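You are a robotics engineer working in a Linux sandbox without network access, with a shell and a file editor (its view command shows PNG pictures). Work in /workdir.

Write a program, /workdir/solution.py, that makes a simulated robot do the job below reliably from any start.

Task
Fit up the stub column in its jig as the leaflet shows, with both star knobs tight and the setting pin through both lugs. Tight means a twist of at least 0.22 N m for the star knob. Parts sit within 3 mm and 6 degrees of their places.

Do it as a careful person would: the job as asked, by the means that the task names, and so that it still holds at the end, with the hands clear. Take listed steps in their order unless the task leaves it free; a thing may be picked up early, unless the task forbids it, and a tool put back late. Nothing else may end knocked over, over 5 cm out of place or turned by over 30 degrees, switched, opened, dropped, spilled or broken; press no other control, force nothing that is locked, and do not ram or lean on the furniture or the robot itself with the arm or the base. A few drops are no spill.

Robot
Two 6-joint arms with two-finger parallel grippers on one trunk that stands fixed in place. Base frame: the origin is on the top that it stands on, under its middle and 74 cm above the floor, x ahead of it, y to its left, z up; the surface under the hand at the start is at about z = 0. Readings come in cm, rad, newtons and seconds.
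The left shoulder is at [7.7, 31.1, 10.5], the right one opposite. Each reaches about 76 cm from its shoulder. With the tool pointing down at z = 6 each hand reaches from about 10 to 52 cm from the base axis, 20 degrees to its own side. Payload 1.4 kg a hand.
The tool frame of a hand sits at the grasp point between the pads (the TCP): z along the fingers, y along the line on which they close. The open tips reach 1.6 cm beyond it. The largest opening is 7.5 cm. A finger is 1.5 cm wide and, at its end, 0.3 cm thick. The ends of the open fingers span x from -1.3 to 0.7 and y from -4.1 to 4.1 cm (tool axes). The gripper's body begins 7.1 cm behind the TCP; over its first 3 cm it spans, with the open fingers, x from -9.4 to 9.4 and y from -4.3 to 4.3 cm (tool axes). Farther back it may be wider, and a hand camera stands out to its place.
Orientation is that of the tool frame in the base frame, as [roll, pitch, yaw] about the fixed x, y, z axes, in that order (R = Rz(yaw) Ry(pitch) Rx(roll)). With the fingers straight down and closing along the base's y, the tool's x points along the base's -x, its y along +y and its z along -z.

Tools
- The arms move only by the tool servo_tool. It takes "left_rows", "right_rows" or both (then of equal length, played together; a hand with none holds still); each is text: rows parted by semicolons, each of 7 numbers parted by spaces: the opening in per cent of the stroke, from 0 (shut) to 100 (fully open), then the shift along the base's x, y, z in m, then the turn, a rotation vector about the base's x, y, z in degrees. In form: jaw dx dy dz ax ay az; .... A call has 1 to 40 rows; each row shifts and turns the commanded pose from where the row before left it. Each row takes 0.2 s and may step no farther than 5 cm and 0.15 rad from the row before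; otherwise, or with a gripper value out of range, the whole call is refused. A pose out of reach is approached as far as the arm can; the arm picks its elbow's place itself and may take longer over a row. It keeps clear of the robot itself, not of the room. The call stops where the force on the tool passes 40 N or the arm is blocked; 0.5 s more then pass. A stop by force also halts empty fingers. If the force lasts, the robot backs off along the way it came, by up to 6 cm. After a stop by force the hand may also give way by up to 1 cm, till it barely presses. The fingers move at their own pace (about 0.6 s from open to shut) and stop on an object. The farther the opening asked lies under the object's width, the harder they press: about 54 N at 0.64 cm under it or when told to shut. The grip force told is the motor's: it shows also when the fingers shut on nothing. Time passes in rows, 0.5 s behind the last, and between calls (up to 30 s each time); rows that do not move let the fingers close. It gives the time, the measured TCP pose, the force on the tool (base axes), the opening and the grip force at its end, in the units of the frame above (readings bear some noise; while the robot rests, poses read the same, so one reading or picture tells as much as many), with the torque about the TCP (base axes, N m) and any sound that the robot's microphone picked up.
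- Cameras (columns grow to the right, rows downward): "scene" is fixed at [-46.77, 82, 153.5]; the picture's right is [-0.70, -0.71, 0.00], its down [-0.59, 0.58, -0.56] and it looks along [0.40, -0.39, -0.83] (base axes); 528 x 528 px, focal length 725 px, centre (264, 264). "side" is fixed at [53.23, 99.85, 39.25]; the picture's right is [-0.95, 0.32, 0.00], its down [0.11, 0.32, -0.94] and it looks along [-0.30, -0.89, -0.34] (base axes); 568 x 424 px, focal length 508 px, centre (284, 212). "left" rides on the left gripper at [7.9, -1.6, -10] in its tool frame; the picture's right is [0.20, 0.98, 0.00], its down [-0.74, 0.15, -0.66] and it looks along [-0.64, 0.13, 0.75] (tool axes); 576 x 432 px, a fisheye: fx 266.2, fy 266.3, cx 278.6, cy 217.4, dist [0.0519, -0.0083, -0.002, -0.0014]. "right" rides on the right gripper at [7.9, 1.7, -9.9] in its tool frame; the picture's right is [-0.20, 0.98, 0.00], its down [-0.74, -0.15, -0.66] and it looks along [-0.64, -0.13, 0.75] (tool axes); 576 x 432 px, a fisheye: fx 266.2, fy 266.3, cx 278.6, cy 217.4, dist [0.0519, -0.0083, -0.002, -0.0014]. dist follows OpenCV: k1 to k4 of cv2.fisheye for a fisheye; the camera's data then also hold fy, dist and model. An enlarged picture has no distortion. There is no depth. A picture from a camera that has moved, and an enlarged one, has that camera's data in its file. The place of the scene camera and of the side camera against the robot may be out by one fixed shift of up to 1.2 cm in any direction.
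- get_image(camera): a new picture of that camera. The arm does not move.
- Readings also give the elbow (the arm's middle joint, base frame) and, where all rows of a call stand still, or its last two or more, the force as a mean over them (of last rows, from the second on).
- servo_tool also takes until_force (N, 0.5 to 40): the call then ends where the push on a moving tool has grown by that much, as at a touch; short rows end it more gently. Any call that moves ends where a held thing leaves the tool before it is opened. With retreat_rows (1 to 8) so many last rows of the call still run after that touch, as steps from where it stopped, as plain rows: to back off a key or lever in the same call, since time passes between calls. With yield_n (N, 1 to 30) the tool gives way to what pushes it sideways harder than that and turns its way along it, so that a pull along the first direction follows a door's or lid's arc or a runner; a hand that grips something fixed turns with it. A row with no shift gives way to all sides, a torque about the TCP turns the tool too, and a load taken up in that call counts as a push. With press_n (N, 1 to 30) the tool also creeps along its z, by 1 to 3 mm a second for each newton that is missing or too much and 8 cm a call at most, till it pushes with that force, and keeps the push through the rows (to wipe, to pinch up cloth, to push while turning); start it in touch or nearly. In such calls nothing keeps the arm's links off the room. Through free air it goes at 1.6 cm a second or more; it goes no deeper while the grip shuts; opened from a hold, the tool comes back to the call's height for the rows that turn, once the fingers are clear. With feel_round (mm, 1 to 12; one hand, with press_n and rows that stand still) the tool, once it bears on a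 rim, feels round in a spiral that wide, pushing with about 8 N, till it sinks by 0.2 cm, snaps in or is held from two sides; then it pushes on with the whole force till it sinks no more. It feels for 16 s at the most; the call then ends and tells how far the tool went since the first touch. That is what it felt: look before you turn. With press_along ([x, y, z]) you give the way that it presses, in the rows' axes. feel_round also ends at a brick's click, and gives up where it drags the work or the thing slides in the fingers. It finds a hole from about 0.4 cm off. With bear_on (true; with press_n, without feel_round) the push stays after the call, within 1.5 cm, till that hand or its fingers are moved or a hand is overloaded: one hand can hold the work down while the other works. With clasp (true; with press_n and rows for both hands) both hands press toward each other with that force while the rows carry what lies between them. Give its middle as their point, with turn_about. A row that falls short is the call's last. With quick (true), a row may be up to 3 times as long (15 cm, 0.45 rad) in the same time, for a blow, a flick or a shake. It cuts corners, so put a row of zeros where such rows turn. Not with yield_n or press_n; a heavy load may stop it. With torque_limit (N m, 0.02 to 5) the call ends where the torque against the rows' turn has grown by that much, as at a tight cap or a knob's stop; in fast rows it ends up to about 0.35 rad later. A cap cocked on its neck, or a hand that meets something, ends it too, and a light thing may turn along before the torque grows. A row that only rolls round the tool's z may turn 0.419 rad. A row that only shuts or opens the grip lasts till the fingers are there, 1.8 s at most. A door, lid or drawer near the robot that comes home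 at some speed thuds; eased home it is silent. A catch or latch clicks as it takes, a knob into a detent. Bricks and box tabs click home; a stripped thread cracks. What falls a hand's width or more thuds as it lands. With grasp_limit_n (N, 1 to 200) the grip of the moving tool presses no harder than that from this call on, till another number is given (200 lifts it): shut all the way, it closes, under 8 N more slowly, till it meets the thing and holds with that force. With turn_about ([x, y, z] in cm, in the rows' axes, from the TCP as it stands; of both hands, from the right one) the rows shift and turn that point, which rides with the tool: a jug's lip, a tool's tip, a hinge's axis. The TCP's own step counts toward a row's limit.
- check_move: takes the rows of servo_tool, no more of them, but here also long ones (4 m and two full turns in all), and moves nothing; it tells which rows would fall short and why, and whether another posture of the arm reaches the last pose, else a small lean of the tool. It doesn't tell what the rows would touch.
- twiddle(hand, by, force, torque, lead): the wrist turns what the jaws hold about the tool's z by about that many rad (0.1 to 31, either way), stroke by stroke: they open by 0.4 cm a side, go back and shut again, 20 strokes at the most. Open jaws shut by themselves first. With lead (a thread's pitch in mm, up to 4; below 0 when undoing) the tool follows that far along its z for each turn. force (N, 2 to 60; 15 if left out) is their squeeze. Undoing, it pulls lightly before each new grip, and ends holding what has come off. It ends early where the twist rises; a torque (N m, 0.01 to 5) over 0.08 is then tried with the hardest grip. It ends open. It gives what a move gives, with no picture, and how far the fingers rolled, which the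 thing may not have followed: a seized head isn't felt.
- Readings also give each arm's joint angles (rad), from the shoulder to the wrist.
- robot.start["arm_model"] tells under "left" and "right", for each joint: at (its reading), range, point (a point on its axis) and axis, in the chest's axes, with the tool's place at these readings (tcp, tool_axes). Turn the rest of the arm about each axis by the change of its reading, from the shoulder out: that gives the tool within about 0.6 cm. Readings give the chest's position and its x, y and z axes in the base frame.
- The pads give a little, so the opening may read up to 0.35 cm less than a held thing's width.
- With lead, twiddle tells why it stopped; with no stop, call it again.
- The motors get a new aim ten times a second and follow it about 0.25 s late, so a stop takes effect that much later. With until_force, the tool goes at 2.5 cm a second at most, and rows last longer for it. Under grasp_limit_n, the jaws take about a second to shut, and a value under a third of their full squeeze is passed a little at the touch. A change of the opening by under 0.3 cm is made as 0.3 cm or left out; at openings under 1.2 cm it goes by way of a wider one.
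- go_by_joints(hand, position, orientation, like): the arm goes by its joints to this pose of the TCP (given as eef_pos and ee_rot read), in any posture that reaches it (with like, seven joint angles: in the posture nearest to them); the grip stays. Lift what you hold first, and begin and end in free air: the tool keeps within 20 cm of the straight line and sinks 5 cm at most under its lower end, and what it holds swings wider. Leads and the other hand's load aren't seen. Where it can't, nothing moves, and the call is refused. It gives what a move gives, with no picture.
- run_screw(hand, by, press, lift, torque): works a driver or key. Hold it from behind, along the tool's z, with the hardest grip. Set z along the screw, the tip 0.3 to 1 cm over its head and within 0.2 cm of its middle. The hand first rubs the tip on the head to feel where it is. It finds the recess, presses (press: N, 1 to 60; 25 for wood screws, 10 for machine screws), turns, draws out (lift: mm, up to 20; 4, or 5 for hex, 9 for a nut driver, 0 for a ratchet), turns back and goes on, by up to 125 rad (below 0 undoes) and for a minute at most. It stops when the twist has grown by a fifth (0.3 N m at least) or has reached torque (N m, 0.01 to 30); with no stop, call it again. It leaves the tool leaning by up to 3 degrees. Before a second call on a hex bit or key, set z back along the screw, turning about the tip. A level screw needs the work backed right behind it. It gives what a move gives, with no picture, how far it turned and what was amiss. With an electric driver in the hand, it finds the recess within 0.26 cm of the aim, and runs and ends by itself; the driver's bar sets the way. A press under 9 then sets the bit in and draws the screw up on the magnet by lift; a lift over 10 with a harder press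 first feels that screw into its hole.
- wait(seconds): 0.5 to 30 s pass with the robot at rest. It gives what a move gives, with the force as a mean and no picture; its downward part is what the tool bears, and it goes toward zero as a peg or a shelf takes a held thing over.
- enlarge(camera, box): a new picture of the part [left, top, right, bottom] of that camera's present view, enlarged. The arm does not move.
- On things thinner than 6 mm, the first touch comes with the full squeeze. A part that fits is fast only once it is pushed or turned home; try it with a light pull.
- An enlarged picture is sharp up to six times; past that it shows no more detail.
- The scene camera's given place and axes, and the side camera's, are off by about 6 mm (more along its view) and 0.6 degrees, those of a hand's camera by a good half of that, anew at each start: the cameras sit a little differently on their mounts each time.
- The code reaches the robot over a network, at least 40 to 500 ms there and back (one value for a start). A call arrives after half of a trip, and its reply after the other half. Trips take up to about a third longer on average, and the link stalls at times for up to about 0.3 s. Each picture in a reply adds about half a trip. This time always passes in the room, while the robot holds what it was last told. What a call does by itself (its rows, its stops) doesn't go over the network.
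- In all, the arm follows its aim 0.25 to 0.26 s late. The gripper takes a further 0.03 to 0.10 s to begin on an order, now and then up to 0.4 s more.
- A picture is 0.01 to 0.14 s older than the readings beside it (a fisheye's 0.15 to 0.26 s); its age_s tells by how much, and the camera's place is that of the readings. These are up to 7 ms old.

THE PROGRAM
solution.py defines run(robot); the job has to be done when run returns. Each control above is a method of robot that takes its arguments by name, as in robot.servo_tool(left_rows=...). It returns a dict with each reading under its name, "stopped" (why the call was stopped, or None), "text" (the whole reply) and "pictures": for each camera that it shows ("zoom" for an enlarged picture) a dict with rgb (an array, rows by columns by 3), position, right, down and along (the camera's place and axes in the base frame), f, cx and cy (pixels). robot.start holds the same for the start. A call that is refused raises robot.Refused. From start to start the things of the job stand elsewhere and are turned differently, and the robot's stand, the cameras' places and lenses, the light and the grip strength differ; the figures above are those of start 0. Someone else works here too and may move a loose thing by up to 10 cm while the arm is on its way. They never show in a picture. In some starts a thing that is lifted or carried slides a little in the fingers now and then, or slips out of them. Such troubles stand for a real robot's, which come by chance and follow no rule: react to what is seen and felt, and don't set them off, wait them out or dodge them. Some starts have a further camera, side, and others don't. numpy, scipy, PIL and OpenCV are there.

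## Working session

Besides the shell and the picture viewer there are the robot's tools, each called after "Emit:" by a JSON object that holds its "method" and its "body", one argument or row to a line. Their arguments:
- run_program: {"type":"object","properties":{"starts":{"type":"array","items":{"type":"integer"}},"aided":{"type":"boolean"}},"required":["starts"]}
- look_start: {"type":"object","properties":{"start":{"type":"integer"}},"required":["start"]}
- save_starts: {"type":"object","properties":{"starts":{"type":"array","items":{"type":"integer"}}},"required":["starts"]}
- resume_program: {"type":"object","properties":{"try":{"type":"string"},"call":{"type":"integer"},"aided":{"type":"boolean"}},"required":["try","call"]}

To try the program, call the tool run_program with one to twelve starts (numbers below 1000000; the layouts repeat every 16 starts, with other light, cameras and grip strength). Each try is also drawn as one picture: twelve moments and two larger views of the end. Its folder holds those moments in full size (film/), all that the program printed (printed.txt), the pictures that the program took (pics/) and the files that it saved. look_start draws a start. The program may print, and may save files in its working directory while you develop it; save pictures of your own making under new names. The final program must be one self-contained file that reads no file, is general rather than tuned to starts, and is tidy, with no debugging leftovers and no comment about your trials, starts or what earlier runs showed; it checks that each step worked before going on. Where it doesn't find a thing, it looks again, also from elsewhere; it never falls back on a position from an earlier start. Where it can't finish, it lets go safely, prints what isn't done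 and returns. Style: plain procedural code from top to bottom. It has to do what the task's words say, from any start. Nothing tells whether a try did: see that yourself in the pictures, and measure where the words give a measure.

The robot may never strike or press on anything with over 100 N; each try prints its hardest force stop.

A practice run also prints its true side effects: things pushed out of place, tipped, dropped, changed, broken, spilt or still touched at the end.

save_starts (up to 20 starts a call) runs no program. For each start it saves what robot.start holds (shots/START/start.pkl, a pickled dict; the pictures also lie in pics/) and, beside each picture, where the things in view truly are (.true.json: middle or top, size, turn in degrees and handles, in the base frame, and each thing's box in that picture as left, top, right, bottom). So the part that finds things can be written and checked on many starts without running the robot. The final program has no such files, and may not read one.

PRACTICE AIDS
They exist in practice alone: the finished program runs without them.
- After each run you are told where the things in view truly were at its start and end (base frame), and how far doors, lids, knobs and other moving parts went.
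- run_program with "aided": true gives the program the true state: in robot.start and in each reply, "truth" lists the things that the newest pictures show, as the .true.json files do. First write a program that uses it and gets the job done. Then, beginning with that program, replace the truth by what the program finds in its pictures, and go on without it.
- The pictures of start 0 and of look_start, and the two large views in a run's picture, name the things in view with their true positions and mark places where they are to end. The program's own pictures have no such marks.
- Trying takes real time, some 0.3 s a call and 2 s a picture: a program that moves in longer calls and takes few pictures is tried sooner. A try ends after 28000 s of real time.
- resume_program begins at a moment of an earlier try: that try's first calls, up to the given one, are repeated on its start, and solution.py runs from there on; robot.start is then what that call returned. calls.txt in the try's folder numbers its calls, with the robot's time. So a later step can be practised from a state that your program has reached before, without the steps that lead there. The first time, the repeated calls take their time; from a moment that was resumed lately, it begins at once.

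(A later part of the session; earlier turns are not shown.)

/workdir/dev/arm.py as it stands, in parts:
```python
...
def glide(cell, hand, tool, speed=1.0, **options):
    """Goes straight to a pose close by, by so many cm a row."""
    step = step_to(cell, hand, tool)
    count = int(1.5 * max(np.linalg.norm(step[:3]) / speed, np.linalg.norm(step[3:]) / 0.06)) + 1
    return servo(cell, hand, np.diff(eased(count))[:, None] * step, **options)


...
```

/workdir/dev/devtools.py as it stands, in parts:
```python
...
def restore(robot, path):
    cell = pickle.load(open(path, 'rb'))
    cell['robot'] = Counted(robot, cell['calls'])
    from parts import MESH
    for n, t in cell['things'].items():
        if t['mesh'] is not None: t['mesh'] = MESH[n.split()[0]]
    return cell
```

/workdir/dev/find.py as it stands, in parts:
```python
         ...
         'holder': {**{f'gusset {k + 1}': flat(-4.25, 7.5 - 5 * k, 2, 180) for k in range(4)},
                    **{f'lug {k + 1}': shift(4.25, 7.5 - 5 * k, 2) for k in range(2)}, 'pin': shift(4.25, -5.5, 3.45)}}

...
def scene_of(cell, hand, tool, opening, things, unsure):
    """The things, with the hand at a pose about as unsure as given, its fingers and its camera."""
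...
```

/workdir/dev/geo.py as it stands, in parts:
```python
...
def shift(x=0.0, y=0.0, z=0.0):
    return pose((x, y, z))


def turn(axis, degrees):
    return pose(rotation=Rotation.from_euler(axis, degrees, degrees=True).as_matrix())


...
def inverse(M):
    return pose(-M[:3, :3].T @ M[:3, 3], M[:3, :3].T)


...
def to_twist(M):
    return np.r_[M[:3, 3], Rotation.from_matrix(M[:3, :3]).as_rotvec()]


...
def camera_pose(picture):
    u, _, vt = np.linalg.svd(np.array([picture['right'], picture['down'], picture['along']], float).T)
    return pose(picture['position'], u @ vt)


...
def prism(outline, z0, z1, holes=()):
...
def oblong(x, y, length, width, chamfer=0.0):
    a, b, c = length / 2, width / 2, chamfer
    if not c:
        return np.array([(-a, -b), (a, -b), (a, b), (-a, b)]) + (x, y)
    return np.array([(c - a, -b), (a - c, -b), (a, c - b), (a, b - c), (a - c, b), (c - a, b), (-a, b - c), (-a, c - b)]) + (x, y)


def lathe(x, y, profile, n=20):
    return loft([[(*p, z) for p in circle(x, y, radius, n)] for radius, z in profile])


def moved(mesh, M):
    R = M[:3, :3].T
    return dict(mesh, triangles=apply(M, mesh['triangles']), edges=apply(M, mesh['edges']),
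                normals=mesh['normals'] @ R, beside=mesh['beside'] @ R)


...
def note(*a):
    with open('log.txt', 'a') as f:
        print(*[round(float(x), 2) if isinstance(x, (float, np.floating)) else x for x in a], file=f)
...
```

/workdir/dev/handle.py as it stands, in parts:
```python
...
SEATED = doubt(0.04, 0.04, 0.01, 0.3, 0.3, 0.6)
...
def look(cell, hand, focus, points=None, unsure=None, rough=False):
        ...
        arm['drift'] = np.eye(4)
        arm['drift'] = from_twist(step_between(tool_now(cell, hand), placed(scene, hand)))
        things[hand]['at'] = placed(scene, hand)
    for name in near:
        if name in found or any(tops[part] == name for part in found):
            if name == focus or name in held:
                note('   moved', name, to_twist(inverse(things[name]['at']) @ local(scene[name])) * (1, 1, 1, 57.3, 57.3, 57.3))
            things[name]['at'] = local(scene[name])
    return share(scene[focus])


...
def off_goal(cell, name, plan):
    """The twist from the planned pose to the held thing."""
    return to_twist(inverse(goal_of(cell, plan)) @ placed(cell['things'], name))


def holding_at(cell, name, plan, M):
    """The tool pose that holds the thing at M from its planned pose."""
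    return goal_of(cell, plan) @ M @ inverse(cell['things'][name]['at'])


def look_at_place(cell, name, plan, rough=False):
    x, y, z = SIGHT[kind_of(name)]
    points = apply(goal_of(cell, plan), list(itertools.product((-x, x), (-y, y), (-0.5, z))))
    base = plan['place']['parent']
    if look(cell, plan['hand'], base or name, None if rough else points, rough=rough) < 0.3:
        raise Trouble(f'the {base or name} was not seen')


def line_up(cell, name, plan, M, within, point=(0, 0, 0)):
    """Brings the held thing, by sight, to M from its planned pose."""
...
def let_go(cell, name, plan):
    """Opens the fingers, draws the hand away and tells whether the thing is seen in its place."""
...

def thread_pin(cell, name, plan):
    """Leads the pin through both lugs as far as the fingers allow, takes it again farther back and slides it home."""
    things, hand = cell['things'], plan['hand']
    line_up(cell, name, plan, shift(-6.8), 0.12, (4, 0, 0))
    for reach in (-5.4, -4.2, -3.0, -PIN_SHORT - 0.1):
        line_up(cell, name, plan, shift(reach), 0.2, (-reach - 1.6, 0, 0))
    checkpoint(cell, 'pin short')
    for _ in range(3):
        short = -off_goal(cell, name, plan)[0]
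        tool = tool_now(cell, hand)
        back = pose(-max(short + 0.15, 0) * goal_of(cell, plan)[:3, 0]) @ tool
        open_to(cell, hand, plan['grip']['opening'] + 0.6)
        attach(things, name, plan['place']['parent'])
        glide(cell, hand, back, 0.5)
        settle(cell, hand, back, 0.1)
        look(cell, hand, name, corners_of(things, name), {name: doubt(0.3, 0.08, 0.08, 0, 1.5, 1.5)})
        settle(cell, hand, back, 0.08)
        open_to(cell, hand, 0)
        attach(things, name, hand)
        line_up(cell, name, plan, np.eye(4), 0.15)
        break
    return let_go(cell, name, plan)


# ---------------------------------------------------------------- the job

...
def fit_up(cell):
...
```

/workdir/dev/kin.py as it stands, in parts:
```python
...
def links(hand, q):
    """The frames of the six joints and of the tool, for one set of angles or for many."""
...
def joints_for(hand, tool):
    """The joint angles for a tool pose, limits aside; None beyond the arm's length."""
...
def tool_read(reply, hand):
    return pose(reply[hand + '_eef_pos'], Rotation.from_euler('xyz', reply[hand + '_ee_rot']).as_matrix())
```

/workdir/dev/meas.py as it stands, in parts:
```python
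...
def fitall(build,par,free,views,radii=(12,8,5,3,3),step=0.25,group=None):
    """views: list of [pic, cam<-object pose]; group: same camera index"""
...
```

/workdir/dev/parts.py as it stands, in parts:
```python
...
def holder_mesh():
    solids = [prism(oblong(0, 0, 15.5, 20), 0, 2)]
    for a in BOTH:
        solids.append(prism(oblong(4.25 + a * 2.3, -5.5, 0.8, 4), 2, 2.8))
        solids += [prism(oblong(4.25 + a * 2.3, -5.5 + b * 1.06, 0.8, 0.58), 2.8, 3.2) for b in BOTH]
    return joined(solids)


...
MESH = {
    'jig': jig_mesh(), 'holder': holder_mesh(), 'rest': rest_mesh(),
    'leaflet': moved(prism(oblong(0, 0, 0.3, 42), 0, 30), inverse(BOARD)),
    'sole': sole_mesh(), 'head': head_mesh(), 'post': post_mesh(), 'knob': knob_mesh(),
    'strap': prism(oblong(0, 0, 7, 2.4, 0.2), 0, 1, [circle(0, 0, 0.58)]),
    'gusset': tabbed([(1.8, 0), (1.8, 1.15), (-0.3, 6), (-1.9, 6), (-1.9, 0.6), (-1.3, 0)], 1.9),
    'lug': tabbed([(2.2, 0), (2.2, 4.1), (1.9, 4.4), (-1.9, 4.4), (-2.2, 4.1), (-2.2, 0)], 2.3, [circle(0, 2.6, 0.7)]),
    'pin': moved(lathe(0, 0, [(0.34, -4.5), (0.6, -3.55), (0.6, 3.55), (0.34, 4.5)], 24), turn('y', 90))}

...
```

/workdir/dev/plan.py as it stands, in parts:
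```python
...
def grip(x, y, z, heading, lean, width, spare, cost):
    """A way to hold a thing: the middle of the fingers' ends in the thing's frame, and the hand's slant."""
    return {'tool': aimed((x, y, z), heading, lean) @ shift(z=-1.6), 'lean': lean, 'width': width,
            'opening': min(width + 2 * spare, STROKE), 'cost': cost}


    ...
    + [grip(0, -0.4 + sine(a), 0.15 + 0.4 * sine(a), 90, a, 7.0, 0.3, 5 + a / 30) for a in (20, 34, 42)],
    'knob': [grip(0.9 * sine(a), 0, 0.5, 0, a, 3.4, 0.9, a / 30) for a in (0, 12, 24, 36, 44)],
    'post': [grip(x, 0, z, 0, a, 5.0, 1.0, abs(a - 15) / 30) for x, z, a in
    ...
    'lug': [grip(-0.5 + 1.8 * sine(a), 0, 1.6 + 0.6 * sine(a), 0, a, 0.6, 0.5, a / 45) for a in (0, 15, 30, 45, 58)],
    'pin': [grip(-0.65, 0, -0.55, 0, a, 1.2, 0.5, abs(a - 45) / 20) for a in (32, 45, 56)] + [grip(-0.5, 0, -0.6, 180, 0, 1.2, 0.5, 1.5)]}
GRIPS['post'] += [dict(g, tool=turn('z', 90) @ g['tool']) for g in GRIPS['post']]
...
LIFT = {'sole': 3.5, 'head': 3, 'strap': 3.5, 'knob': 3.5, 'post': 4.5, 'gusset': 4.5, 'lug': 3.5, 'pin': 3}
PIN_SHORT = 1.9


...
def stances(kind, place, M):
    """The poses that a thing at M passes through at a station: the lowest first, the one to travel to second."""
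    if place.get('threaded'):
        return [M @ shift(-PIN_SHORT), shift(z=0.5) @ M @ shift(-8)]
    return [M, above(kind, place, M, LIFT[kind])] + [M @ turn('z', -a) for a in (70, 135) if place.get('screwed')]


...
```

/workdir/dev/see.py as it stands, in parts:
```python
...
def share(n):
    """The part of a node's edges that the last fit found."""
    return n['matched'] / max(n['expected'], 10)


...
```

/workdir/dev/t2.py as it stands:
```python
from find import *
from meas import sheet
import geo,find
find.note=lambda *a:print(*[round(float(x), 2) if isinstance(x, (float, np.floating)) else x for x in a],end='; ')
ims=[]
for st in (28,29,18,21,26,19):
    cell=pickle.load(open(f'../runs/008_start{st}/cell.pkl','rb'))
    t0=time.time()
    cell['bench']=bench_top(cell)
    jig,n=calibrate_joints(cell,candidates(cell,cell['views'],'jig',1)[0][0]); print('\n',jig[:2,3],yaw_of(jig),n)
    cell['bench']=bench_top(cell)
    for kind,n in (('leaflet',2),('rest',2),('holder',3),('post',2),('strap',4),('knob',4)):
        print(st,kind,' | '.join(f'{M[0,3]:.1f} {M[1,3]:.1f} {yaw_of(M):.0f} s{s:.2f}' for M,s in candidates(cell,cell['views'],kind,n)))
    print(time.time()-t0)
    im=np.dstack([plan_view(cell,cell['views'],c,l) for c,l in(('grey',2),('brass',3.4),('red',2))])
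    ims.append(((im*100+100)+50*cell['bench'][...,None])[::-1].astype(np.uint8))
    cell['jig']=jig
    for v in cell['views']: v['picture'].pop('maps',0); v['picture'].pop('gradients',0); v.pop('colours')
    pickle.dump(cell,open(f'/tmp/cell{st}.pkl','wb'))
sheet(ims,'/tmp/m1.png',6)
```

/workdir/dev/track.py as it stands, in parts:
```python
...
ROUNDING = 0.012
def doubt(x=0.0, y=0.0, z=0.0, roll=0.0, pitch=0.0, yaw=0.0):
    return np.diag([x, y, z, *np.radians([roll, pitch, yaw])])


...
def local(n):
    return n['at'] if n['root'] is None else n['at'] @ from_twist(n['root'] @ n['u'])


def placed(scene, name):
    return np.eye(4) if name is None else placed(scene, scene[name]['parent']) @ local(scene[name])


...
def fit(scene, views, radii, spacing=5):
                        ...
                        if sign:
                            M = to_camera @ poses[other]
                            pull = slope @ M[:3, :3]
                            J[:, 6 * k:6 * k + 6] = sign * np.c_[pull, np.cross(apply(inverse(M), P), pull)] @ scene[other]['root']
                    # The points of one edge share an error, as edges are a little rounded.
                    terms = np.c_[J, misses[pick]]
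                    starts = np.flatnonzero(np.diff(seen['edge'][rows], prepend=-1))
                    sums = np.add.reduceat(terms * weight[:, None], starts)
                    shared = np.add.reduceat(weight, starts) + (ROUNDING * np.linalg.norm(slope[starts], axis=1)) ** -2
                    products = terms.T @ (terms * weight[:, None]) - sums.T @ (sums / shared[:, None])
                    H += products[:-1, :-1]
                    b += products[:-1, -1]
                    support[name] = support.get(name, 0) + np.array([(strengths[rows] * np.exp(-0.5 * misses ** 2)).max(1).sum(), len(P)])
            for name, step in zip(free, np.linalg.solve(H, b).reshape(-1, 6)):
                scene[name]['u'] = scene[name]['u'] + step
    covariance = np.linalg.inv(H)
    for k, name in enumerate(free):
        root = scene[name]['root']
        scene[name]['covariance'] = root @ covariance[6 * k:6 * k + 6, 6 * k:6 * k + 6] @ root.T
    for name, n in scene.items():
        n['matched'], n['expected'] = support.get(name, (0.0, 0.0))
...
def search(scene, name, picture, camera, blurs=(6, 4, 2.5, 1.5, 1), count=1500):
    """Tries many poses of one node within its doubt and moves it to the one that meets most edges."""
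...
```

```bash
cd /workdir; python - <<'E'
p='/workdir/dev/handle.py'; s=open(p).read()
s=s.replace("    return share(scene[focus])\n","    return share(scene[focus if scene[focus]['expected'] > 25 or anchor == hand else anchor])\n")
a=s.index("def thread_pin"); b=s.index("# ---------------------------------------------------------------- the job")
s=s[:a]+'''def thread_pin(cell, name, plan):
    """Leads the pin through both lugs, with a look after each step."""
    line_up(cell, name, plan, shift(-6.9), 0.1, (4, 0, 0))
    for reach in (-5.6, -4.4, -3.3, -2.0, -0.8, 0.0, 0.0):
        glide(cell, plan['hand'], holding_at(cell, name, plan, shift(reach)), 0.4)
        look_at_place(cell, name, plan)
        note('  pin', reach, off_goal(cell, name, plan) * (1, 1, 1, 57.3, 57.3, 57.3))
    return let_go(cell, name, plan)


'''+s[b:]
open(p,'w').write(s)
p='/workdir/dev/plan.py'; s=open(p).read()
s=s.replace("[grip(-0.65, 0, -0.55, 0, a, 1.2, 0.5, abs(a - 45) / 20) for a in (32, 45, 56)] + [grip(-0.5, 0, -0.6, 180, 0, 1.2, 0.5, 1.5)]",
 "[grip(x, 0, -0.55, 0, a, 1.2, 0.5, abs(a - 45) / 20) for x, a in ((-3.6, 32), (-3.4, 45), (-3.3, 56))]\n    + [grip(-3.25, 0, -0.6, 180, 0, 1.2, 0.5, 1.5)]")
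s=s.replace("PIN_SHORT = 1.9\n","").replace("[M @ shift(-PIN_SHORT), shift","[M, shift").replace("0, a, 3.4, 0.9","0, a, 3.3, 0.95")
open(p,'w').write(s)
E
cd dev; python t4.py 8 0 12
```

```text
8 so:l0(2) st:l0(2) st:l12(2) kn:l0(4) kn:r12(6)>r0(3) po:l15(1) gu:l45(6)>l0(4) gu:l45(2) gu:l45(2) gu:r45(2) he:l12(3) lu:r45(3) lu:r45(3) pi:l45(2) 3s
0 so:l0(2) st:l24(4) st:l24(3) kn:r0(4)>l0(2) kn:r24(6)>r0(3) po:l15(1) gu:l0(4) gu:r38(3) gu:l45(2) gu:l45(2) he:l12(3) lu:r45(3) lu:r45(3) pi:l45(2) 3s
12 so:l0(2) st:l24(3) st:r24(3) kn:l0(2) kn:r0(2) po:l30(2) gu:FAIL gu:FAIL gu:FAIL gu:FAIL he:l24(3) lu:r30(2) lu:r30(2) pi:r45(2) 3s
```

Emit:
{"method": "resume_program", "body": {
  "try": "runs/019_start8",
  "call": 390
}}

```text
start 8: the program crashed; ended at 1326 s after 380 calls; force stops 0; side effects: none; picture: runs/024_start8/film.png
truly, at the start (base frame, cm): sole plate middle [33.1, 40.3, 2.3], turned -93.0 degrees; slotted head plate middle [46.1, 39.6, 2.3], turned -93.0 degrees; square post middle [13.9, 47.8, 5.3], turned -38.0 degrees; stiffener gusset middle [25.3, -6.2, 4.7], turned 165.0 degrees; stiffener gusset middle [24.0, -11.0, 4.7], turned 165.0 degrees; stiffener gusset middle [22.7, -15.8, 4.7], turned 165.0 degrees; stiffener gusset middle [21.4, -20.7, 4.7], turned 165.0 degrees; fork lug middle [33.4, -8.3, 3.9], turned 165.0 degrees; fork lug middle [32.1, -13.2, 3.9], turned 165.0 degrees; setting pin middle [30.1, -20.9, 3.4], turned -105.0 degrees; clamp strap middle [22.8, 62.2, 0.5], turned -65.0 degrees; clamp strap middle [44.5, 55.7, 0.5], turned 30.0 degrees; star knob middle [47.3, 5.1, 1.2], turned -92.0 degrees; star knob middle [55.1, -23.4, 1.2], turned -156.0 degrees; plate rest middle [38.4,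 40.0, 1.0], turned -93.0 degrees; gusset holder middle [27.4, -14.5, 1.6], turned -105.0 degrees
truly, at the end (base frame, cm): sole plate middle [32.0, 15.0, 2.3], turned -180.0 degrees; slotted head plate middle [32.0, 15.0, 12.3], turned 90.0 degrees; square post middle [32.0, 15.0, 7.3], turned -90.0 degrees; stiffener gusset middle [36.5, 15.0, 5.3], turned 0.0 degrees; stiffener gusset middle [32.0, 19.5, 5.3], turned 91.0 degrees; stiffener gusset middle [27.5, 15.0, 5.3], turned -180.0 degrees; stiffener gusset middle [31.9, 10.5, 5.3], turned -90.0 degrees; fork lug middle [30.4, 15.0, 14.5], turned -90.0 degrees; fork lug middle [33.5, 15.1, 14.5], turned -90.0 degrees; setting pin middle [30.1, -20.9, 3.4], turned -105.0 degrees; clamp strap middle [36.4, 24.1, 3.1], turned 90.0 degrees; clamp strap middle [27.5, 6.0, 3.1], turned -90.0 degrees; star knob middle [27.5, 6.0, 4.8], turned 84.0 degrees; star knob middle [55.1, -23.4, 1.2], turned -156.0 degrees; gusset holder middle [27.4, -14.5, 1.6], turned -105.0 degrees; stub column leaflet middle [62.6, 6.3, 13.3], turned -86.0 degrees
Traceback (most recent call last):
  File "solution.py", line 7, in run
    fit_up(cell)
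    ~~~~~~^^^^^^
  File "/workdir/dev/handle.py", line 370, in fit_up
    bring(cell, name, goal, stops)
    ~~~~~^^^^^^^^^^^^^^^^^^^^^^^^^
  File "/workdir/dev/handle.py", line 344, in bring
    pick(cell, name, plan)
    ~~~~^^^^^^^^^^^^^^^^^^
  File "/workdir/dev/handle.py", line 108, in pick
    raise Trouble(f'the {name} is not where it was')
arm.Trouble: the pin is not where it was
```

```bash
cd /workdir; grep -v "moved\|^look" runs/024_start8/log.txt | cut -c1-130 | grep -v "miss\|shut"; tail -8 runs/024_start8/log.txt
```

```text
PICK gusset 1 left lean 45 cost 5.78 t 764.8
== checkpoint carried gusset 1 call 416 time 809.3
  lined 0.18 0.84 [-0.09  0.04  0.76 -3.45  2.46  0.42]
  lined 0.05 0.29 [-0.08 -0.09  0.83 -4.04  2.73  0.2 ]
  seat 0 [-0.07  0.04  0.02 -0.7   0.81  0.27] [-2.0, 0.7, 1.5]
  seat seen [ 0.04 -0.01  0.06 -1.03  0.37  0.21]
IN PLACE gusset 1 0.82 [-0.02 -0.01 -0.01  0.12  0.16  0.12]
DONE gusset 1 t 838.9
PICK gusset 1 left lean 0 cost 3.65 t 838.9
== checkpoint carried gusset 1 call 461 time 874.9
  lined 0.09 0.36 [-0.04 -0.17  0.9  -4.03  3.17 -0.21]
  seat 0 [ 0.13 -0.11 -0.04 -0.68  0.35 -0.36] [1.4, 0.0, 0.9]
  seat seen [ 0.05  0.02 -0.01 -0.63  0.5  -0.19]
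IN PLACE gusset 1 0.81 [0. 0. 0. 0. 0. 0.]
DONE gusset 1 t 895.7
== checkpoint gusset 1 call 476 time 895.7
PICK gusset 2 left lean 45 cost 2.2 t 895.7
== checkpoint carried gusset 2 call 498 time 930.8
  lined 0.13 0.7 [-0.05 -0.09  0.75 -3.77  2.39  0.38]
  lined 0.03 0.28 [-0.09 -0.07  0.86 -3.95  2.74  0.  ]
  seat 0 [-0.21 -0.16  0.57 -0.8   1.29  0.36] [-1.9, 1.8, 3.4]
  seat seen [-0.1  -0.24  0.62 -0.77  1.25  0.79]
  lined 0.12 0.2 [-0.12  0.08  0.76  3.99  2.94 -0.29]
  lined 0.04 0.11 [-0.09  0.05  0.86  4.08  3.07 -0.11]
  seat 1 [-0.08 -0.02  0.04  0.18  0.83  0.21] [1.2, 1.0, -0.3]
  seat seen [ 0.08 -0.01  0.07  0.01  0.47  0.5 ]
IN PLACE gusset 2 0.85 [-0.02 -0.02 -0.01  0.12  0.05  0.33]
DONE gusset 2 t 974.7
== checkpoint gusset 2 call 530 time 974.7
PICK gusset 3 left lean 45 cost 2.0 t 974.7
== checkpoint carried gusset 3 call 555 time 1010.9
  lined 0.14 0.56 [-0.11 -0.22  0.9  -4.2   2.6   0.44]
  lined 0.06 0.33 [-0.07 -0.1   0.93 -4.24  2.88  0.3 ]
  seat 0 [-0.07  0.01  0.05 -0.56  0.45  0.3 ] [-1.4, -0.5, 3.1]
  seat seen [ 0.04  0.04  0.08 -0.71 -0.36  0.01]
IN PLACE gusset 3 0.84 [-0.01  0.03  0.01  0.06 -0.15 -0.25]
DONE gusset 3 t 1038.7
== checkpoint gusset 3 call 576 time 1038.7
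PICK gusset 4 right lean 45 cost 2.27 t 1038.7
== checkpoint carried gusset 4 call 602 time 1078.5
  lined 0.16 0.7 [-0.13  0.04  0.8  -4.3   3.6   0.3 ]
  lined 0.09 0.47 [-0.06  0.01  0.89 -4.19  3.43  0.13]
  seat 0 [-0.3   0.53  0.5   0.3   1.62  0.13] [1.6, -0.6, 3.0]
  seat seen [-0.19  0.58  0.58  0.86  1.79  0.06]
  lined 0.09 0.4 [-0.11  0.05  0.81  3.98  2.66  0.11]
  seat 1 [-0.02  0.03  0.01  0.85  0.25  0.16] [-0.8, -2.0, -0.9]
  seat seen [-0.09 -0.04  0.11  0.93  0.03  0.14]
IN PLACE gusset 4 0.84 [ 0.   -0.04  0.02 -0.17 -0.67  0.34]
DONE gusset 4 t 1120.8
== checkpoint gusset 4 call 632 time 1120.8
PICK head left lean 12 cost 2.84 t 1120.8
== checkpoint carried head call 654 time 1158.3
  lined 0.13 0.24 [-0.2  -0.06  0.95 -3.14  1.87 -0.1 ]
  lined 0.15 0.1 [-0.06 -0.08  1.13 -3.09  1.98  0.07]
  lined 0.02 0.23 [-0.11 -0.12  0.98 -3.21  2.    0.13]
  seat 0 [ 0.01  0.06  0.03 -0.02 -0.05  0.26] [1.7, -1.4, 0.5]
  seat seen [-0.04  0.04  0.   -0.16 -0.23 -0.16]
IN PLACE head 0.77 [-0.05  0.04  0.   -0.12 -0.23 -0.15]
DONE head t 1187.9
== checkpoint head call 678 time 1187.9
PICK lug 2 right lean 45 cost 2.59 t 1187.9
== checkpoint carried lug 2 call 698 time 1219.3
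  lined 0.15 0.39 [ 0.02 -0.07  0.77 -4.22  2.72  0.26]
  lined 0.08 0.4 [-0.06 -0.03  0.94 -4.26  2.74  0.25]
  seat 0 [ 0.06 -0.06  0.03 -1.06 -0.06 -0.19] [0.4, 0.5, -0.6]
  seat seen [ 0.09  0.03  0.04 -0.91 -0.24 -0.12]
IN PLACE lug 2 0.62 [0.06 0.   0.02 0.08 0.05 0.31]
DONE lug 2 t 1238.8
== checkpoint lug 2 call 714 time 1238.8
PICK lug 1 right lean 45 cost 2.68 t 1238.8
== checkpoint carried lug 1 call 736 time 1270.9
  lined 0.17 0.29 [ 0.02 -0.05  0.75 -3.72  2.91  0.11]
  lined 0.08 0.28 [-0.09 -0.03  0.85 -3.78  2.83  0.08]
  seat 0 [ 0.01  0.04  0.05 -0.29 -0.24 -0.19] [0.0, 0.6, -0.9]
  seat seen [ 0.05  0.04  0.08 -0.74 -0.62 -0.05]
IN PLACE lug 1 0.62 [ 0.    0.06  0.02  0.08 -0.08 -0.5 ]
DONE lug 1 t 1296.2
== checkpoint lug 1 call 756 time 1296.2
PICK pin left lean 45 cost 2.36 t 1296.2
look 86 pin holr=0.36/713 pinn=0.47/236 hand [ 0.03 -0.02 -0.85  1.13 -0.24 -0.01]
   moved pin [ 0.04 -0.03  0.01  0.01 -0.08  0.9 ]
  miss 1.59 1.06
look 87 pin holr=0.36/796 pinn=0.35/233 hand [-0.01 -0.   -0.11  0.08 -0.15  0.01]
   moved pin [-0.01  0.    0.    0.01 -0.1  -0.05]
  miss 2.97 0.42
look 88 pin holr=0.52/477 pinn=0.31/190 hand [-0.02  0.01  0.08 -0.04  0.06 -0.  ]
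  miss 0.15 0.23
```

View /workdir/runs/024_start8/film.png

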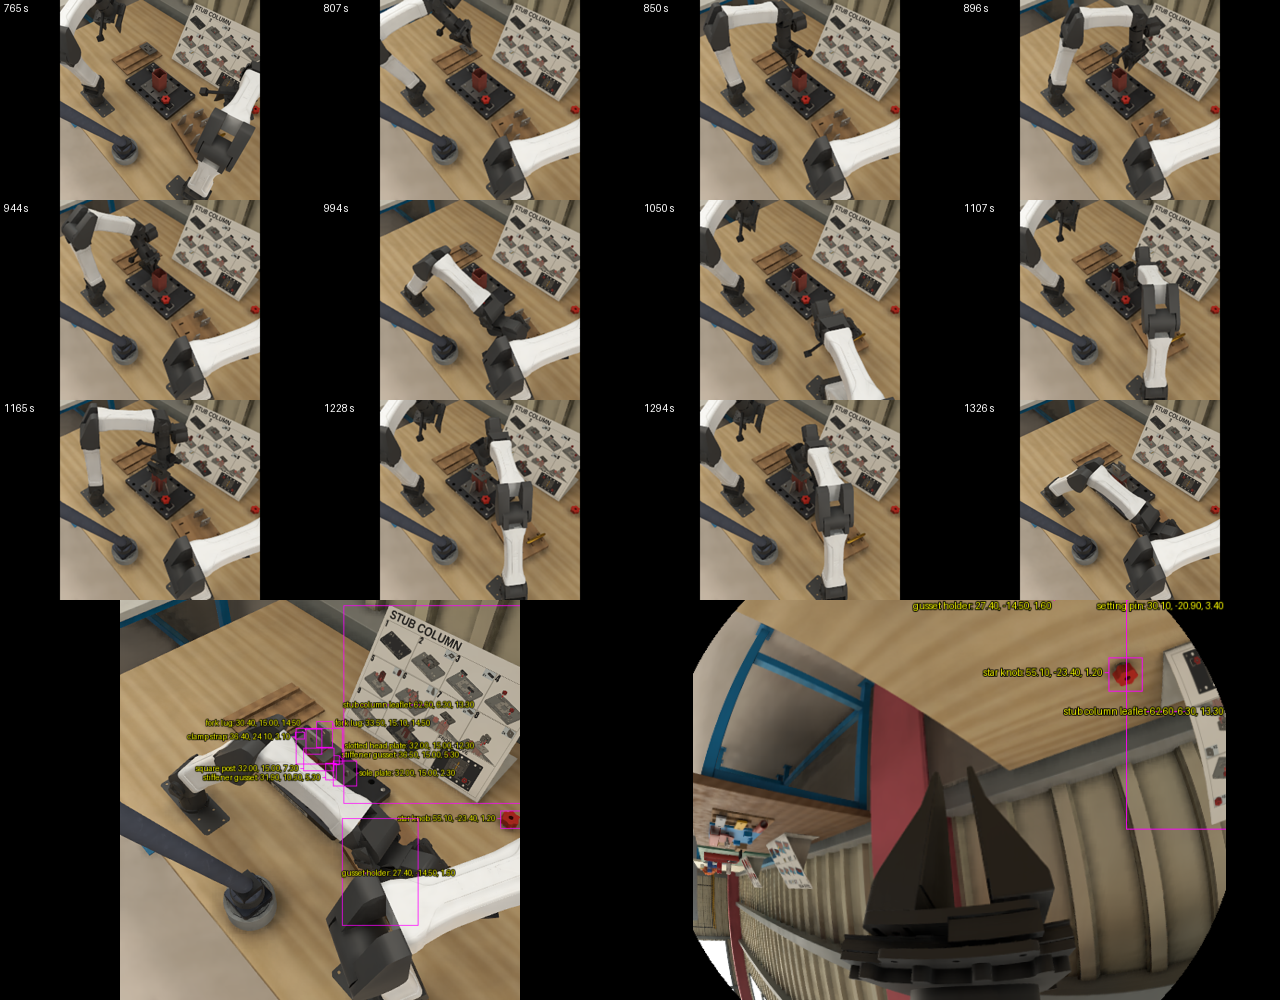

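```bash
cd /workdir; dev/S 86 88 w88 
```

```text
(no output)
```

View /tmp/a.png

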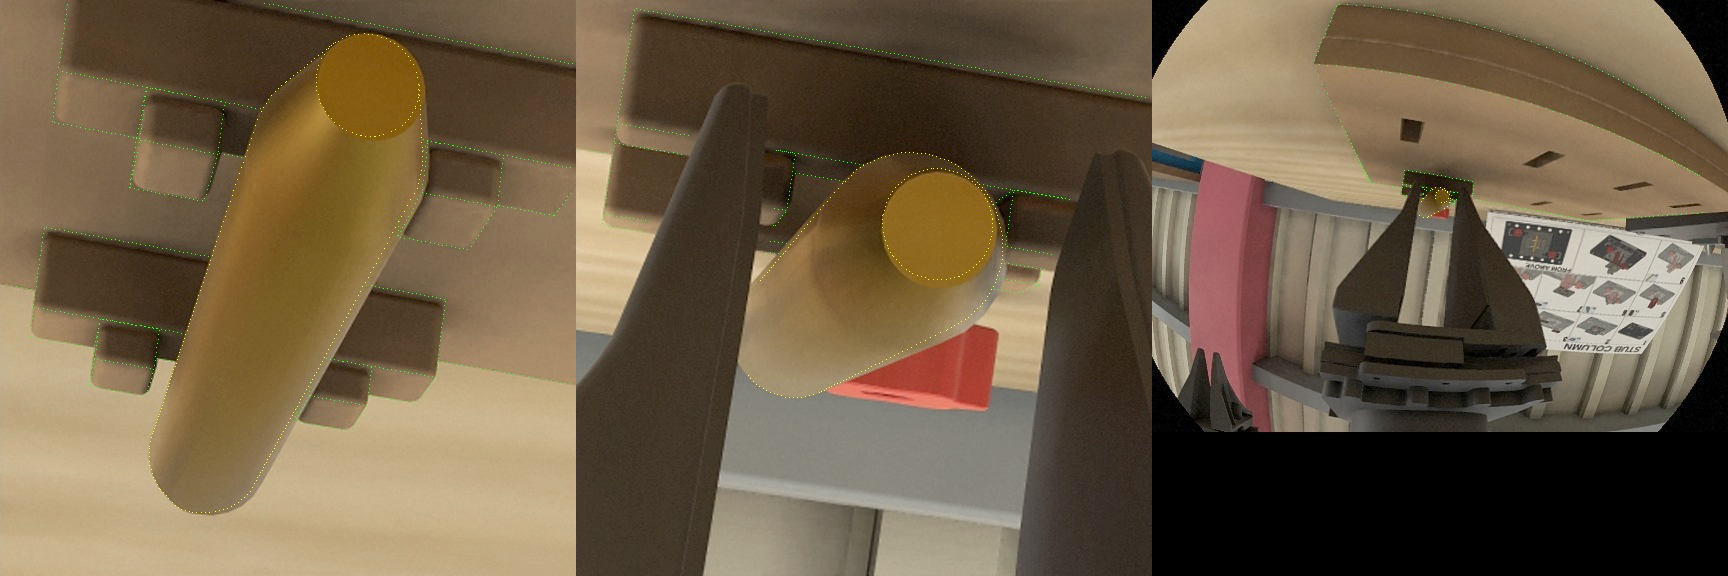

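```bash
cd /workdir; cat > /tmp/t.py <<'E'
import sys; sys.path.insert(0,'/workdir/dev')
from handle import *
from meas import fitall
import json,glob,track
def load(f):
    d=json.load(open(f.replace('.png','.json'))); d['rgb']=cv2.imread(f)[:,:,::-1].copy(); return d
cell=pickle.load(open('/workdir/runs/024_start8/cell_lug1.pkl','rb'))
T=cell['things']
fs=sorted(glob.glob('/workdir/runs/024_start8/pics/*.png'))[-6:]
V=[];W=[]
for k in (0,2,4):
    w,z=load(fs[k]),load(fs[k+1])
    q=joints_for('left',camera_pose(w)@inverse(inverse(tool_read(pickle.load(open('/workdir/shots/8/start.pkl','rb')),'left'))@camera_pose(cell['left']['lens'])))
    tool=links('left',q+cell['left']['offsets'])[-1]
    near={n:dict(T[n],root=None) for n in ('holder','pin')}
    sc=scene_of(cell,'left',tool,2.2,near,doubt(.6,.6,.6,1.,1.,1.))
    search(sc,'left',w,'camera'); fit(sc,[(w,'camera')],(6,4,3)); sc['pin']['root']=SEATED; fit(sc,[(w,'camera'),(z,'camera')],(9,5,3,2),6)
    C=inverse(placed(sc,'camera')); V.append([z,C@placed(sc,'pin')]); W.append([w,C@placed(sc,'holder')]); print(share(sc['pin']))
fitall(lambda p: moved(lathe(0,0,[(p['e'],-4.5),(.603,-p['t']),(.603,p['t']),(p['e'],4.5)],48),turn('y',90)),dict(e=.34,t=3.55),['e','t'],V[:2],radii=(8,5,3,3,2),step=.05)
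def hb(p): return prism(oblong(0,0,15.5,20),0,2,[oblong(p['gx'],7.5-5*k,p['gl'],p['w']) for k in range(4)]+[oblong(p['lx'],7.5-5*k,p['ll'],p['w']) for k in range(2)])
fitall(hb,dict(gx=-4.25,gl=2.1,w=.8,lx=4.25,ll=2.5),['gx','gl','w','lx','ll'],W[:2],radii=(6,4,3,2),step=.1)
E
cd /tmp; python /tmp/t.py
```

```text
0.3800050480889435
0.35317637145665803
0.3222131474562125
median px 0.17 {'e': 0.332, 't': 3.503}
median px 0.12 {'gx': -4.258, 'gl': 2.121, 'w': 0.711, 'lx': 4.263, 'll': 2.558}
```

```bash
cd /workdir; python - <<'E'
p='/workdir/dev/parts.py'; s=open(p).read()
s=s.replace("    solids = [prism(oblong(0, 0, 15.5, 20), 0, 2)]\n","    slots = [oblong(-4.25, 7.5 - 5 * k, 2.1, 0.7) for k in range(4)] + [oblong(4.25, 7.5 - 5 * k, 2.5, 0.7) for k in range(2)]\n    solids = [prism(oblong(0, 0, 15.5, 20), 0, 2, slots)]\n")
s=s.replace("[(0.34, -4.5), (0.6, -3.55), (0.6, 3.55), (0.34, 4.5)], 24","[(0.333, -4.5), (0.603, -3.5), (0.603, 3.5), (0.333, 4.5)], 24")
open(p,'w').write(s)
p='/workdir/dev/track.py'; s=open(p).read()
s=s.replace('''                    shared = np.add.reduceat(weight, starts) + (ROUNDING * np.linalg.norm(slope[starts], axis=1)) ** -2
''','''                    blunt = (ROUNDING * np.linalg.norm(slope, axis=1, keepdims=True)) ** 2
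                    shared = np.add.reduceat(weight, starts) + 1 / blunt[starts, 0]
''')
s=s.replace("                    support[name] = support.get(name, 0) + np.array([(strengths[rows] * np.exp(-0.5 * misses ** 2)).max(1).sum(), len(P)])","                    matched = (strengths[rows] * np.exp(-0.5 * misses ** 2 / (1 + blunt))).max(1).sum()\n                    support[name] = support.get(name, 0) + np.array([matched, len(P)])")
open(p,'w').write(s)
s=open('/tmp/t.py').read()
s=s[:s.index('fitall(lambda')].replace("sc['pin']['root']=SEATED","sc['pin']['root']=doubt(.5,.15,.05,0,1,2)").replace("print(share(sc['pin']))","print(share(sc['pin']),share(sc['holder']),to_twist(inverse(LOADS['holder']['pin'])@local(sc['pin'])))").replace("T=cell['things']","T=cell['things']\nfor n in ('pin','holder'): T[n]['mesh']=MESH[n]")
open('/tmp/t.py','w').write(s)
E
cd /tmp; python /tmp/t.py; cd /workdir; python - <<'E'
import json,glob,numpy as np
for i in range(16):
    th={}
    for f in glob.glob(f'/workdir/shots/{i}/pics/*.true.json'):
        for t in json.load(open(f))['things']: th[t['name']]=t
    if 'gusset holder' in th:
        h,p=th['gusset holder'],th['setting pin']; a=np.radians(h['yaw']+90); d=np.subtract(p['centre'],h['centre'])
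        print(i,round(d[0]*np.cos(a)+d[1]*np.sin(a),2),round(-d[0]*np.sin(a)+d[1]*np.cos(a),2),end=' | ')
E
```

```text
0.7941058271607585 0.4749941728031972 [-0.45 -0.04  0.19  0.    0.01  0.  ]
0.45657760429638666 0.48412972841628965 [-0.    0.01 -0.    0.   -0.   -0.01]
0.8694984387002325 0.6204778349156558 [-0.71 -0.08  0.07  0.    0.    0.  ]
0 4.3 -5.5 | 1 4.32 -5.43 | 4 4.28 -5.45 | 5 4.3 -5.53 | 6 4.25 -5.49 | 7 4.32 -5.51 | 8 4.26 -5.48 | 9 4.29 -5.53 | 10 4.33 -5.5 | 12 4.3 -5.5 | 13 4.22 -5.46 | 14 4.25 -5.6 | 15 4.32 -5.48 | 
```

```bash
cd /tmp; for v in "0.35 0.625 3.6" "0.36 0.63 3.65" "0.355 0.62 3.7"; do set -- $v; sed "s/^fs=/T['pin']['mesh']=moved(lathe(0,0,[($1,-4.5),($2,-$3),($2,$3),($1,4.5)],24),turn('y',90))\nfs=/" t.py > t2.py; echo $v; python t2.py; done
```

```text
0.35 0.625 3.6
0.7651408573110282 0.48574945245794166 [ 0.02  0.02 -0.02  0.   -0.    0.  ]
0.8241524700663114 0.4758342480260992 [-0.08 -0.    0.01  0.    0.    0.  ]
0.7996089109349253 0.6172313350334258 [-0.11 -0.01 -0.01  0.    0.    0.  ]
0.36 0.63 3.65
0.7059445191751437 0.48399582256356977 [ 0.17  0.04 -0.09  0.   -0.    0.  ]
0.7551740358746399 0.4831820702256858 [ 0.13  0.03 -0.06  0.   -0.   -0.  ]
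0.6873810140353155 0.6232207998607806 [ 0.14  0.02 -0.04  0.   -0.   -0.  ]
0.355 0.62 3.7
0.4731058712678756 0.49040942961133505 [ 0.04  0.04 -0.05  0.   -0.   -0.  ]
0.6052865724038936 0.4872742213321591 [ 0.1   0.03 -0.05  0.   -0.    0.  ]
0.6295321095416548 0.6138545371742268 [ 0.05  0.   -0.03  0.    0.   -0.  ]
```

```bash
cd /workdir; sed -i 's/\[(0.333, -4.5), (0.603, -3.5), (0.603, 3.5), (0.333, 4.5)\]/[(0.35, -4.5), (0.627, -3.6), (0.627, 3.6), (0.35, 4.5)]/' dev/parts.py; sed -i "s/shift(4.25, -5.5, 3.45)/shift(4.25, -5.5, 3.43)/" dev/find.py
cat > solution.py <<'E'
import sys; sys.path.insert(0,'/workdir/dev')
from handle import *
from devtools import *
def run(robot):
    cell=restore(robot,'/workdir/runs/024_start8/cell_lug1.pkl')
    fit_up(cell)
E
```

```text
(no output)
```

Emit:
{"method": "resume_program", "body": {
  "try": "runs/024_start8",
  "call": 756
}}

```text
start 8: the program ran to its end; ended at 1375 s after 58 calls; force stops 0; side effects: none; picture: runs/025_start8/film.png
truly, at the start (base frame, cm): sole plate middle [33.1, 40.3, 2.3], turned -93.0 degrees; slotted head plate middle [46.1, 39.6, 2.3], turned -93.0 degrees; square post middle [13.9, 47.8, 5.3], turned -38.0 degrees; stiffener gusset middle [25.3, -6.2, 4.7], turned 165.0 degrees; stiffener gusset middle [24.0, -11.0, 4.7], turned 165.0 degrees; stiffener gusset middle [22.7, -15.8, 4.7], turned 165.0 degrees; stiffener gusset middle [21.4, -20.7, 4.7], turned 165.0 degrees; fork lug middle [33.4, -8.3, 3.9], turned 165.0 degrees; fork lug middle [32.1, -13.2, 3.9], turned 165.0 degrees; setting pin middle [30.1, -20.9, 3.4], turned -105.0 degrees; clamp strap middle [22.8, 62.2, 0.5], turned -65.0 degrees; clamp strap middle [44.5, 55.7, 0.5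], turned 30.0 degrees; star knob middle [47.3, 5.1, 1.2], turned -92.0 degrees; star knob middle [55.1, -23.4, 1.2], turned -156.0 degrees; plate rest middle [38.4, 40.0, 1.0], turned -93.0 degrees; gusset holder middle [27.4, -14.5, 1.6], turned -105.0 degrees
truly, at the end (base frame, cm): sole plate middle [32.0, 15.0, 2.3], turned -180.0 degrees; slotted head plate middle [32.0, 15.1, 12.3], turned 90.0 degrees; square post middle [32.0, 15.0, 7.3], turned -90.0 degrees; stiffener gusset middle [36.5, 15.0, 5.3], turned 0.0 degrees; stiffener gusset middle [32.0, 19.5, 5.3], turned 91.0 degrees; stiffener gusset middle [27.5, 15.0, 5.3], turned -180.0 degrees; stiffener gusset middle [31.9, 10.5, 5.3], turned -90.0 degrees; fork lug middle [30.4, 15.0, 14.5], turned -90.0 degrees; fork lug middle [33.6, 15.1, 14.5], turned -90.0 degrees; setting pin middle [32.1, 15.1, 15.1], turned -89.0 degrees; clamp strap middle [36.4, 24.1, 3.1], turned 90.0 degrees; clamp strap middle [27.5, 6.0, 3.1], turned -90.0 degrees; star knob middle [27.5, 6.0, 4.8], turned 84.0 degrees; star knob middle [55.1, -23.4, 1.2], turned -156.0 degrees; plate rest middle [38.4, 40.0, 1.0], turned -93.0 degrees; gusset holder middle [27.4, -14.5, 1.6], turned -105.0 degrees
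```

```bash
cd /workdir; dev/L 140 | grep -v "moved head"; dev/S 7 9 11 13 15 w15
```

```text
/workdir/runs/025_start8
PICK pin left lean 45 cost 2.36 t 1296.2
look 1 pin holr=0.47/768 pinn=0.79/238 hand [ 0.03 -0.02 -0.94  1.13 -0.4  -0.01]
   moved pin [0.03 0.   0.01 0.01 0.03 1.05]
  miss 1.52 1.32
look 2 pin holr=0.48/878 pinn=0.82/234 hand [-0.03 -0.01 -0.   -0.01 -0.04  0.  ]
   moved pin [-0.01 -0.    0.    0.04  0.03  0.02]
  miss 2.87 0.31
look 3 pin holr=0.61/589 pinn=0.79/192 hand [-0.01  0.01  0.05  0.07  0.05  0.01]
   moved pin [-0.01 -0.01 -0.    0.02 -0.03 -0.08]
  miss 0.08 0.21
  shut 1.12
look 4 pin holr=0.61/651 pinn=0.87/125 hand [ 0.    0.   -0.01 -0.04  0.07 -0.01]
   moved pin [-0.01 -0.02  0.01  0.31 -0.17 -0.27]
look 5 pin pinn=0.84/125 hand [ 0.01  0.   -0.05 -0.03 -0.09  0.  ]
   moved pin [-0.02 -0.03  0.03  0.35 -0.3  -0.36]
look 6 head jigg=0.76/252 head=0.65/67 pinn=0.67/17 hand [-0.47 -0.33 -0.3   0.68 -0.47 -0.25]
   moved pin [ 0.   -0.02 -0.01 -0.02  0.12 -0.09]
== checkpoint carried pin call 780 time 1340.5
look 7 head jigg=0.79/220 head=0.74/158 pinn=0.82/103 hand [ 0.03  0.12  0.01 -0.02  0.11 -0.01]
   moved pin [-0.02  0.01  0.02  0.17 -0.13  0.07]
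  lined 0.09 0.38 [-6.91  0.06  0.03  0.17  0.    0.35]
look 8 head jigg=0.79/206 head=0.72/213 pinn=0.84/98 hand [-0.05 -0.05 -0.01  0.08 -0.09 -0.02]
   moved pin [-0.01 -0.01  0.    0.12 -0.01 -0.07]
  pin -5.6 [-5.64 -0.08  0.07 -0.08  0.12  0.24]
look 9 head jigg=0.82/191 head=0.73/248 pinn=0.86/93 hand [ 0.02  0.   -0.02 -0.04  0.03  0.  ]
   moved pin [-0.   -0.    0.    0.09 -0.07  0.01]
  pin -4.4 [-4.34 -0.12  0.14 -0.3   0.04  0.24]
look 10 head jigg=0.81/183 head=0.72/257 pinn=0.87/89 hand [ 0.03  0.01  0.03 -0.06  0.1  -0.05]
   moved pin [-0.    0.01  0.    0.08 -0.    0.09]
  pin -3.3 [-3.32 -0.1   0.1  -0.13 -0.04  0.15]
look 11 head jigg=0.79/170 head=0.69/270 pinn=0.88/85 hand [-0.03  0.01 -0.01  0.01  0.09 -0.01]
   moved pin [-0.01 -0.   -0.    0.08  0.1  -0.08]
  pin -2.0 [-1.97 -0.05  0.1  -0.23 -0.13 -0.27]
look 12 head jigg=0.81/135 head=0.72/279 pinn=0.84/78 hand [ 0.05  0.03  0.02  0.05 -0.06  0.13]
   moved pin [-0.    0.    0.01  0.05 -0.11  0.04]
  pin -0.8 [-0.72 -0.04  0.09 -0.29 -0.72 -0.13]
look 13 head jigg=0.79/118 head=0.73/285 pinn=0.80/71 hand [-0.02 -0.02 -0.02 -0.05 -0.01 -0.03]
   moved pin [-0.01  0.02  0.02  0.07 -0.27  0.26]
  pin 0.0 [ 0.14 -0.04  0.07  0.04 -0.24  0.36]
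look 14 head jigg=0.80/117 head=0.73/285 pinn=0.80/71 hand [0.03 0.02 0.01 0.02 0.02 0.01]
   moved pin [-0.    0.01  0.    0.04 -0.    0.13]
  pin 0.0 [ 0.13 -0.02  0.08  0.08 -0.23  0.46]
look 15 pin jigg=0.83/108 pinn=0.62/137 hand [ 0.01  0.05  0.01  0.09 -0.04  0.23]
   moved pin [-0.04 -0.01  0.06 -1.49 -0.42 -0.67]
IN PLACE pin 0.62 [-0.04 -0.01  0.06 -1.49 -0.42 -0.67]
DONE pin t 1374.0
== checkpoint pin call 814 time 1374.0
```

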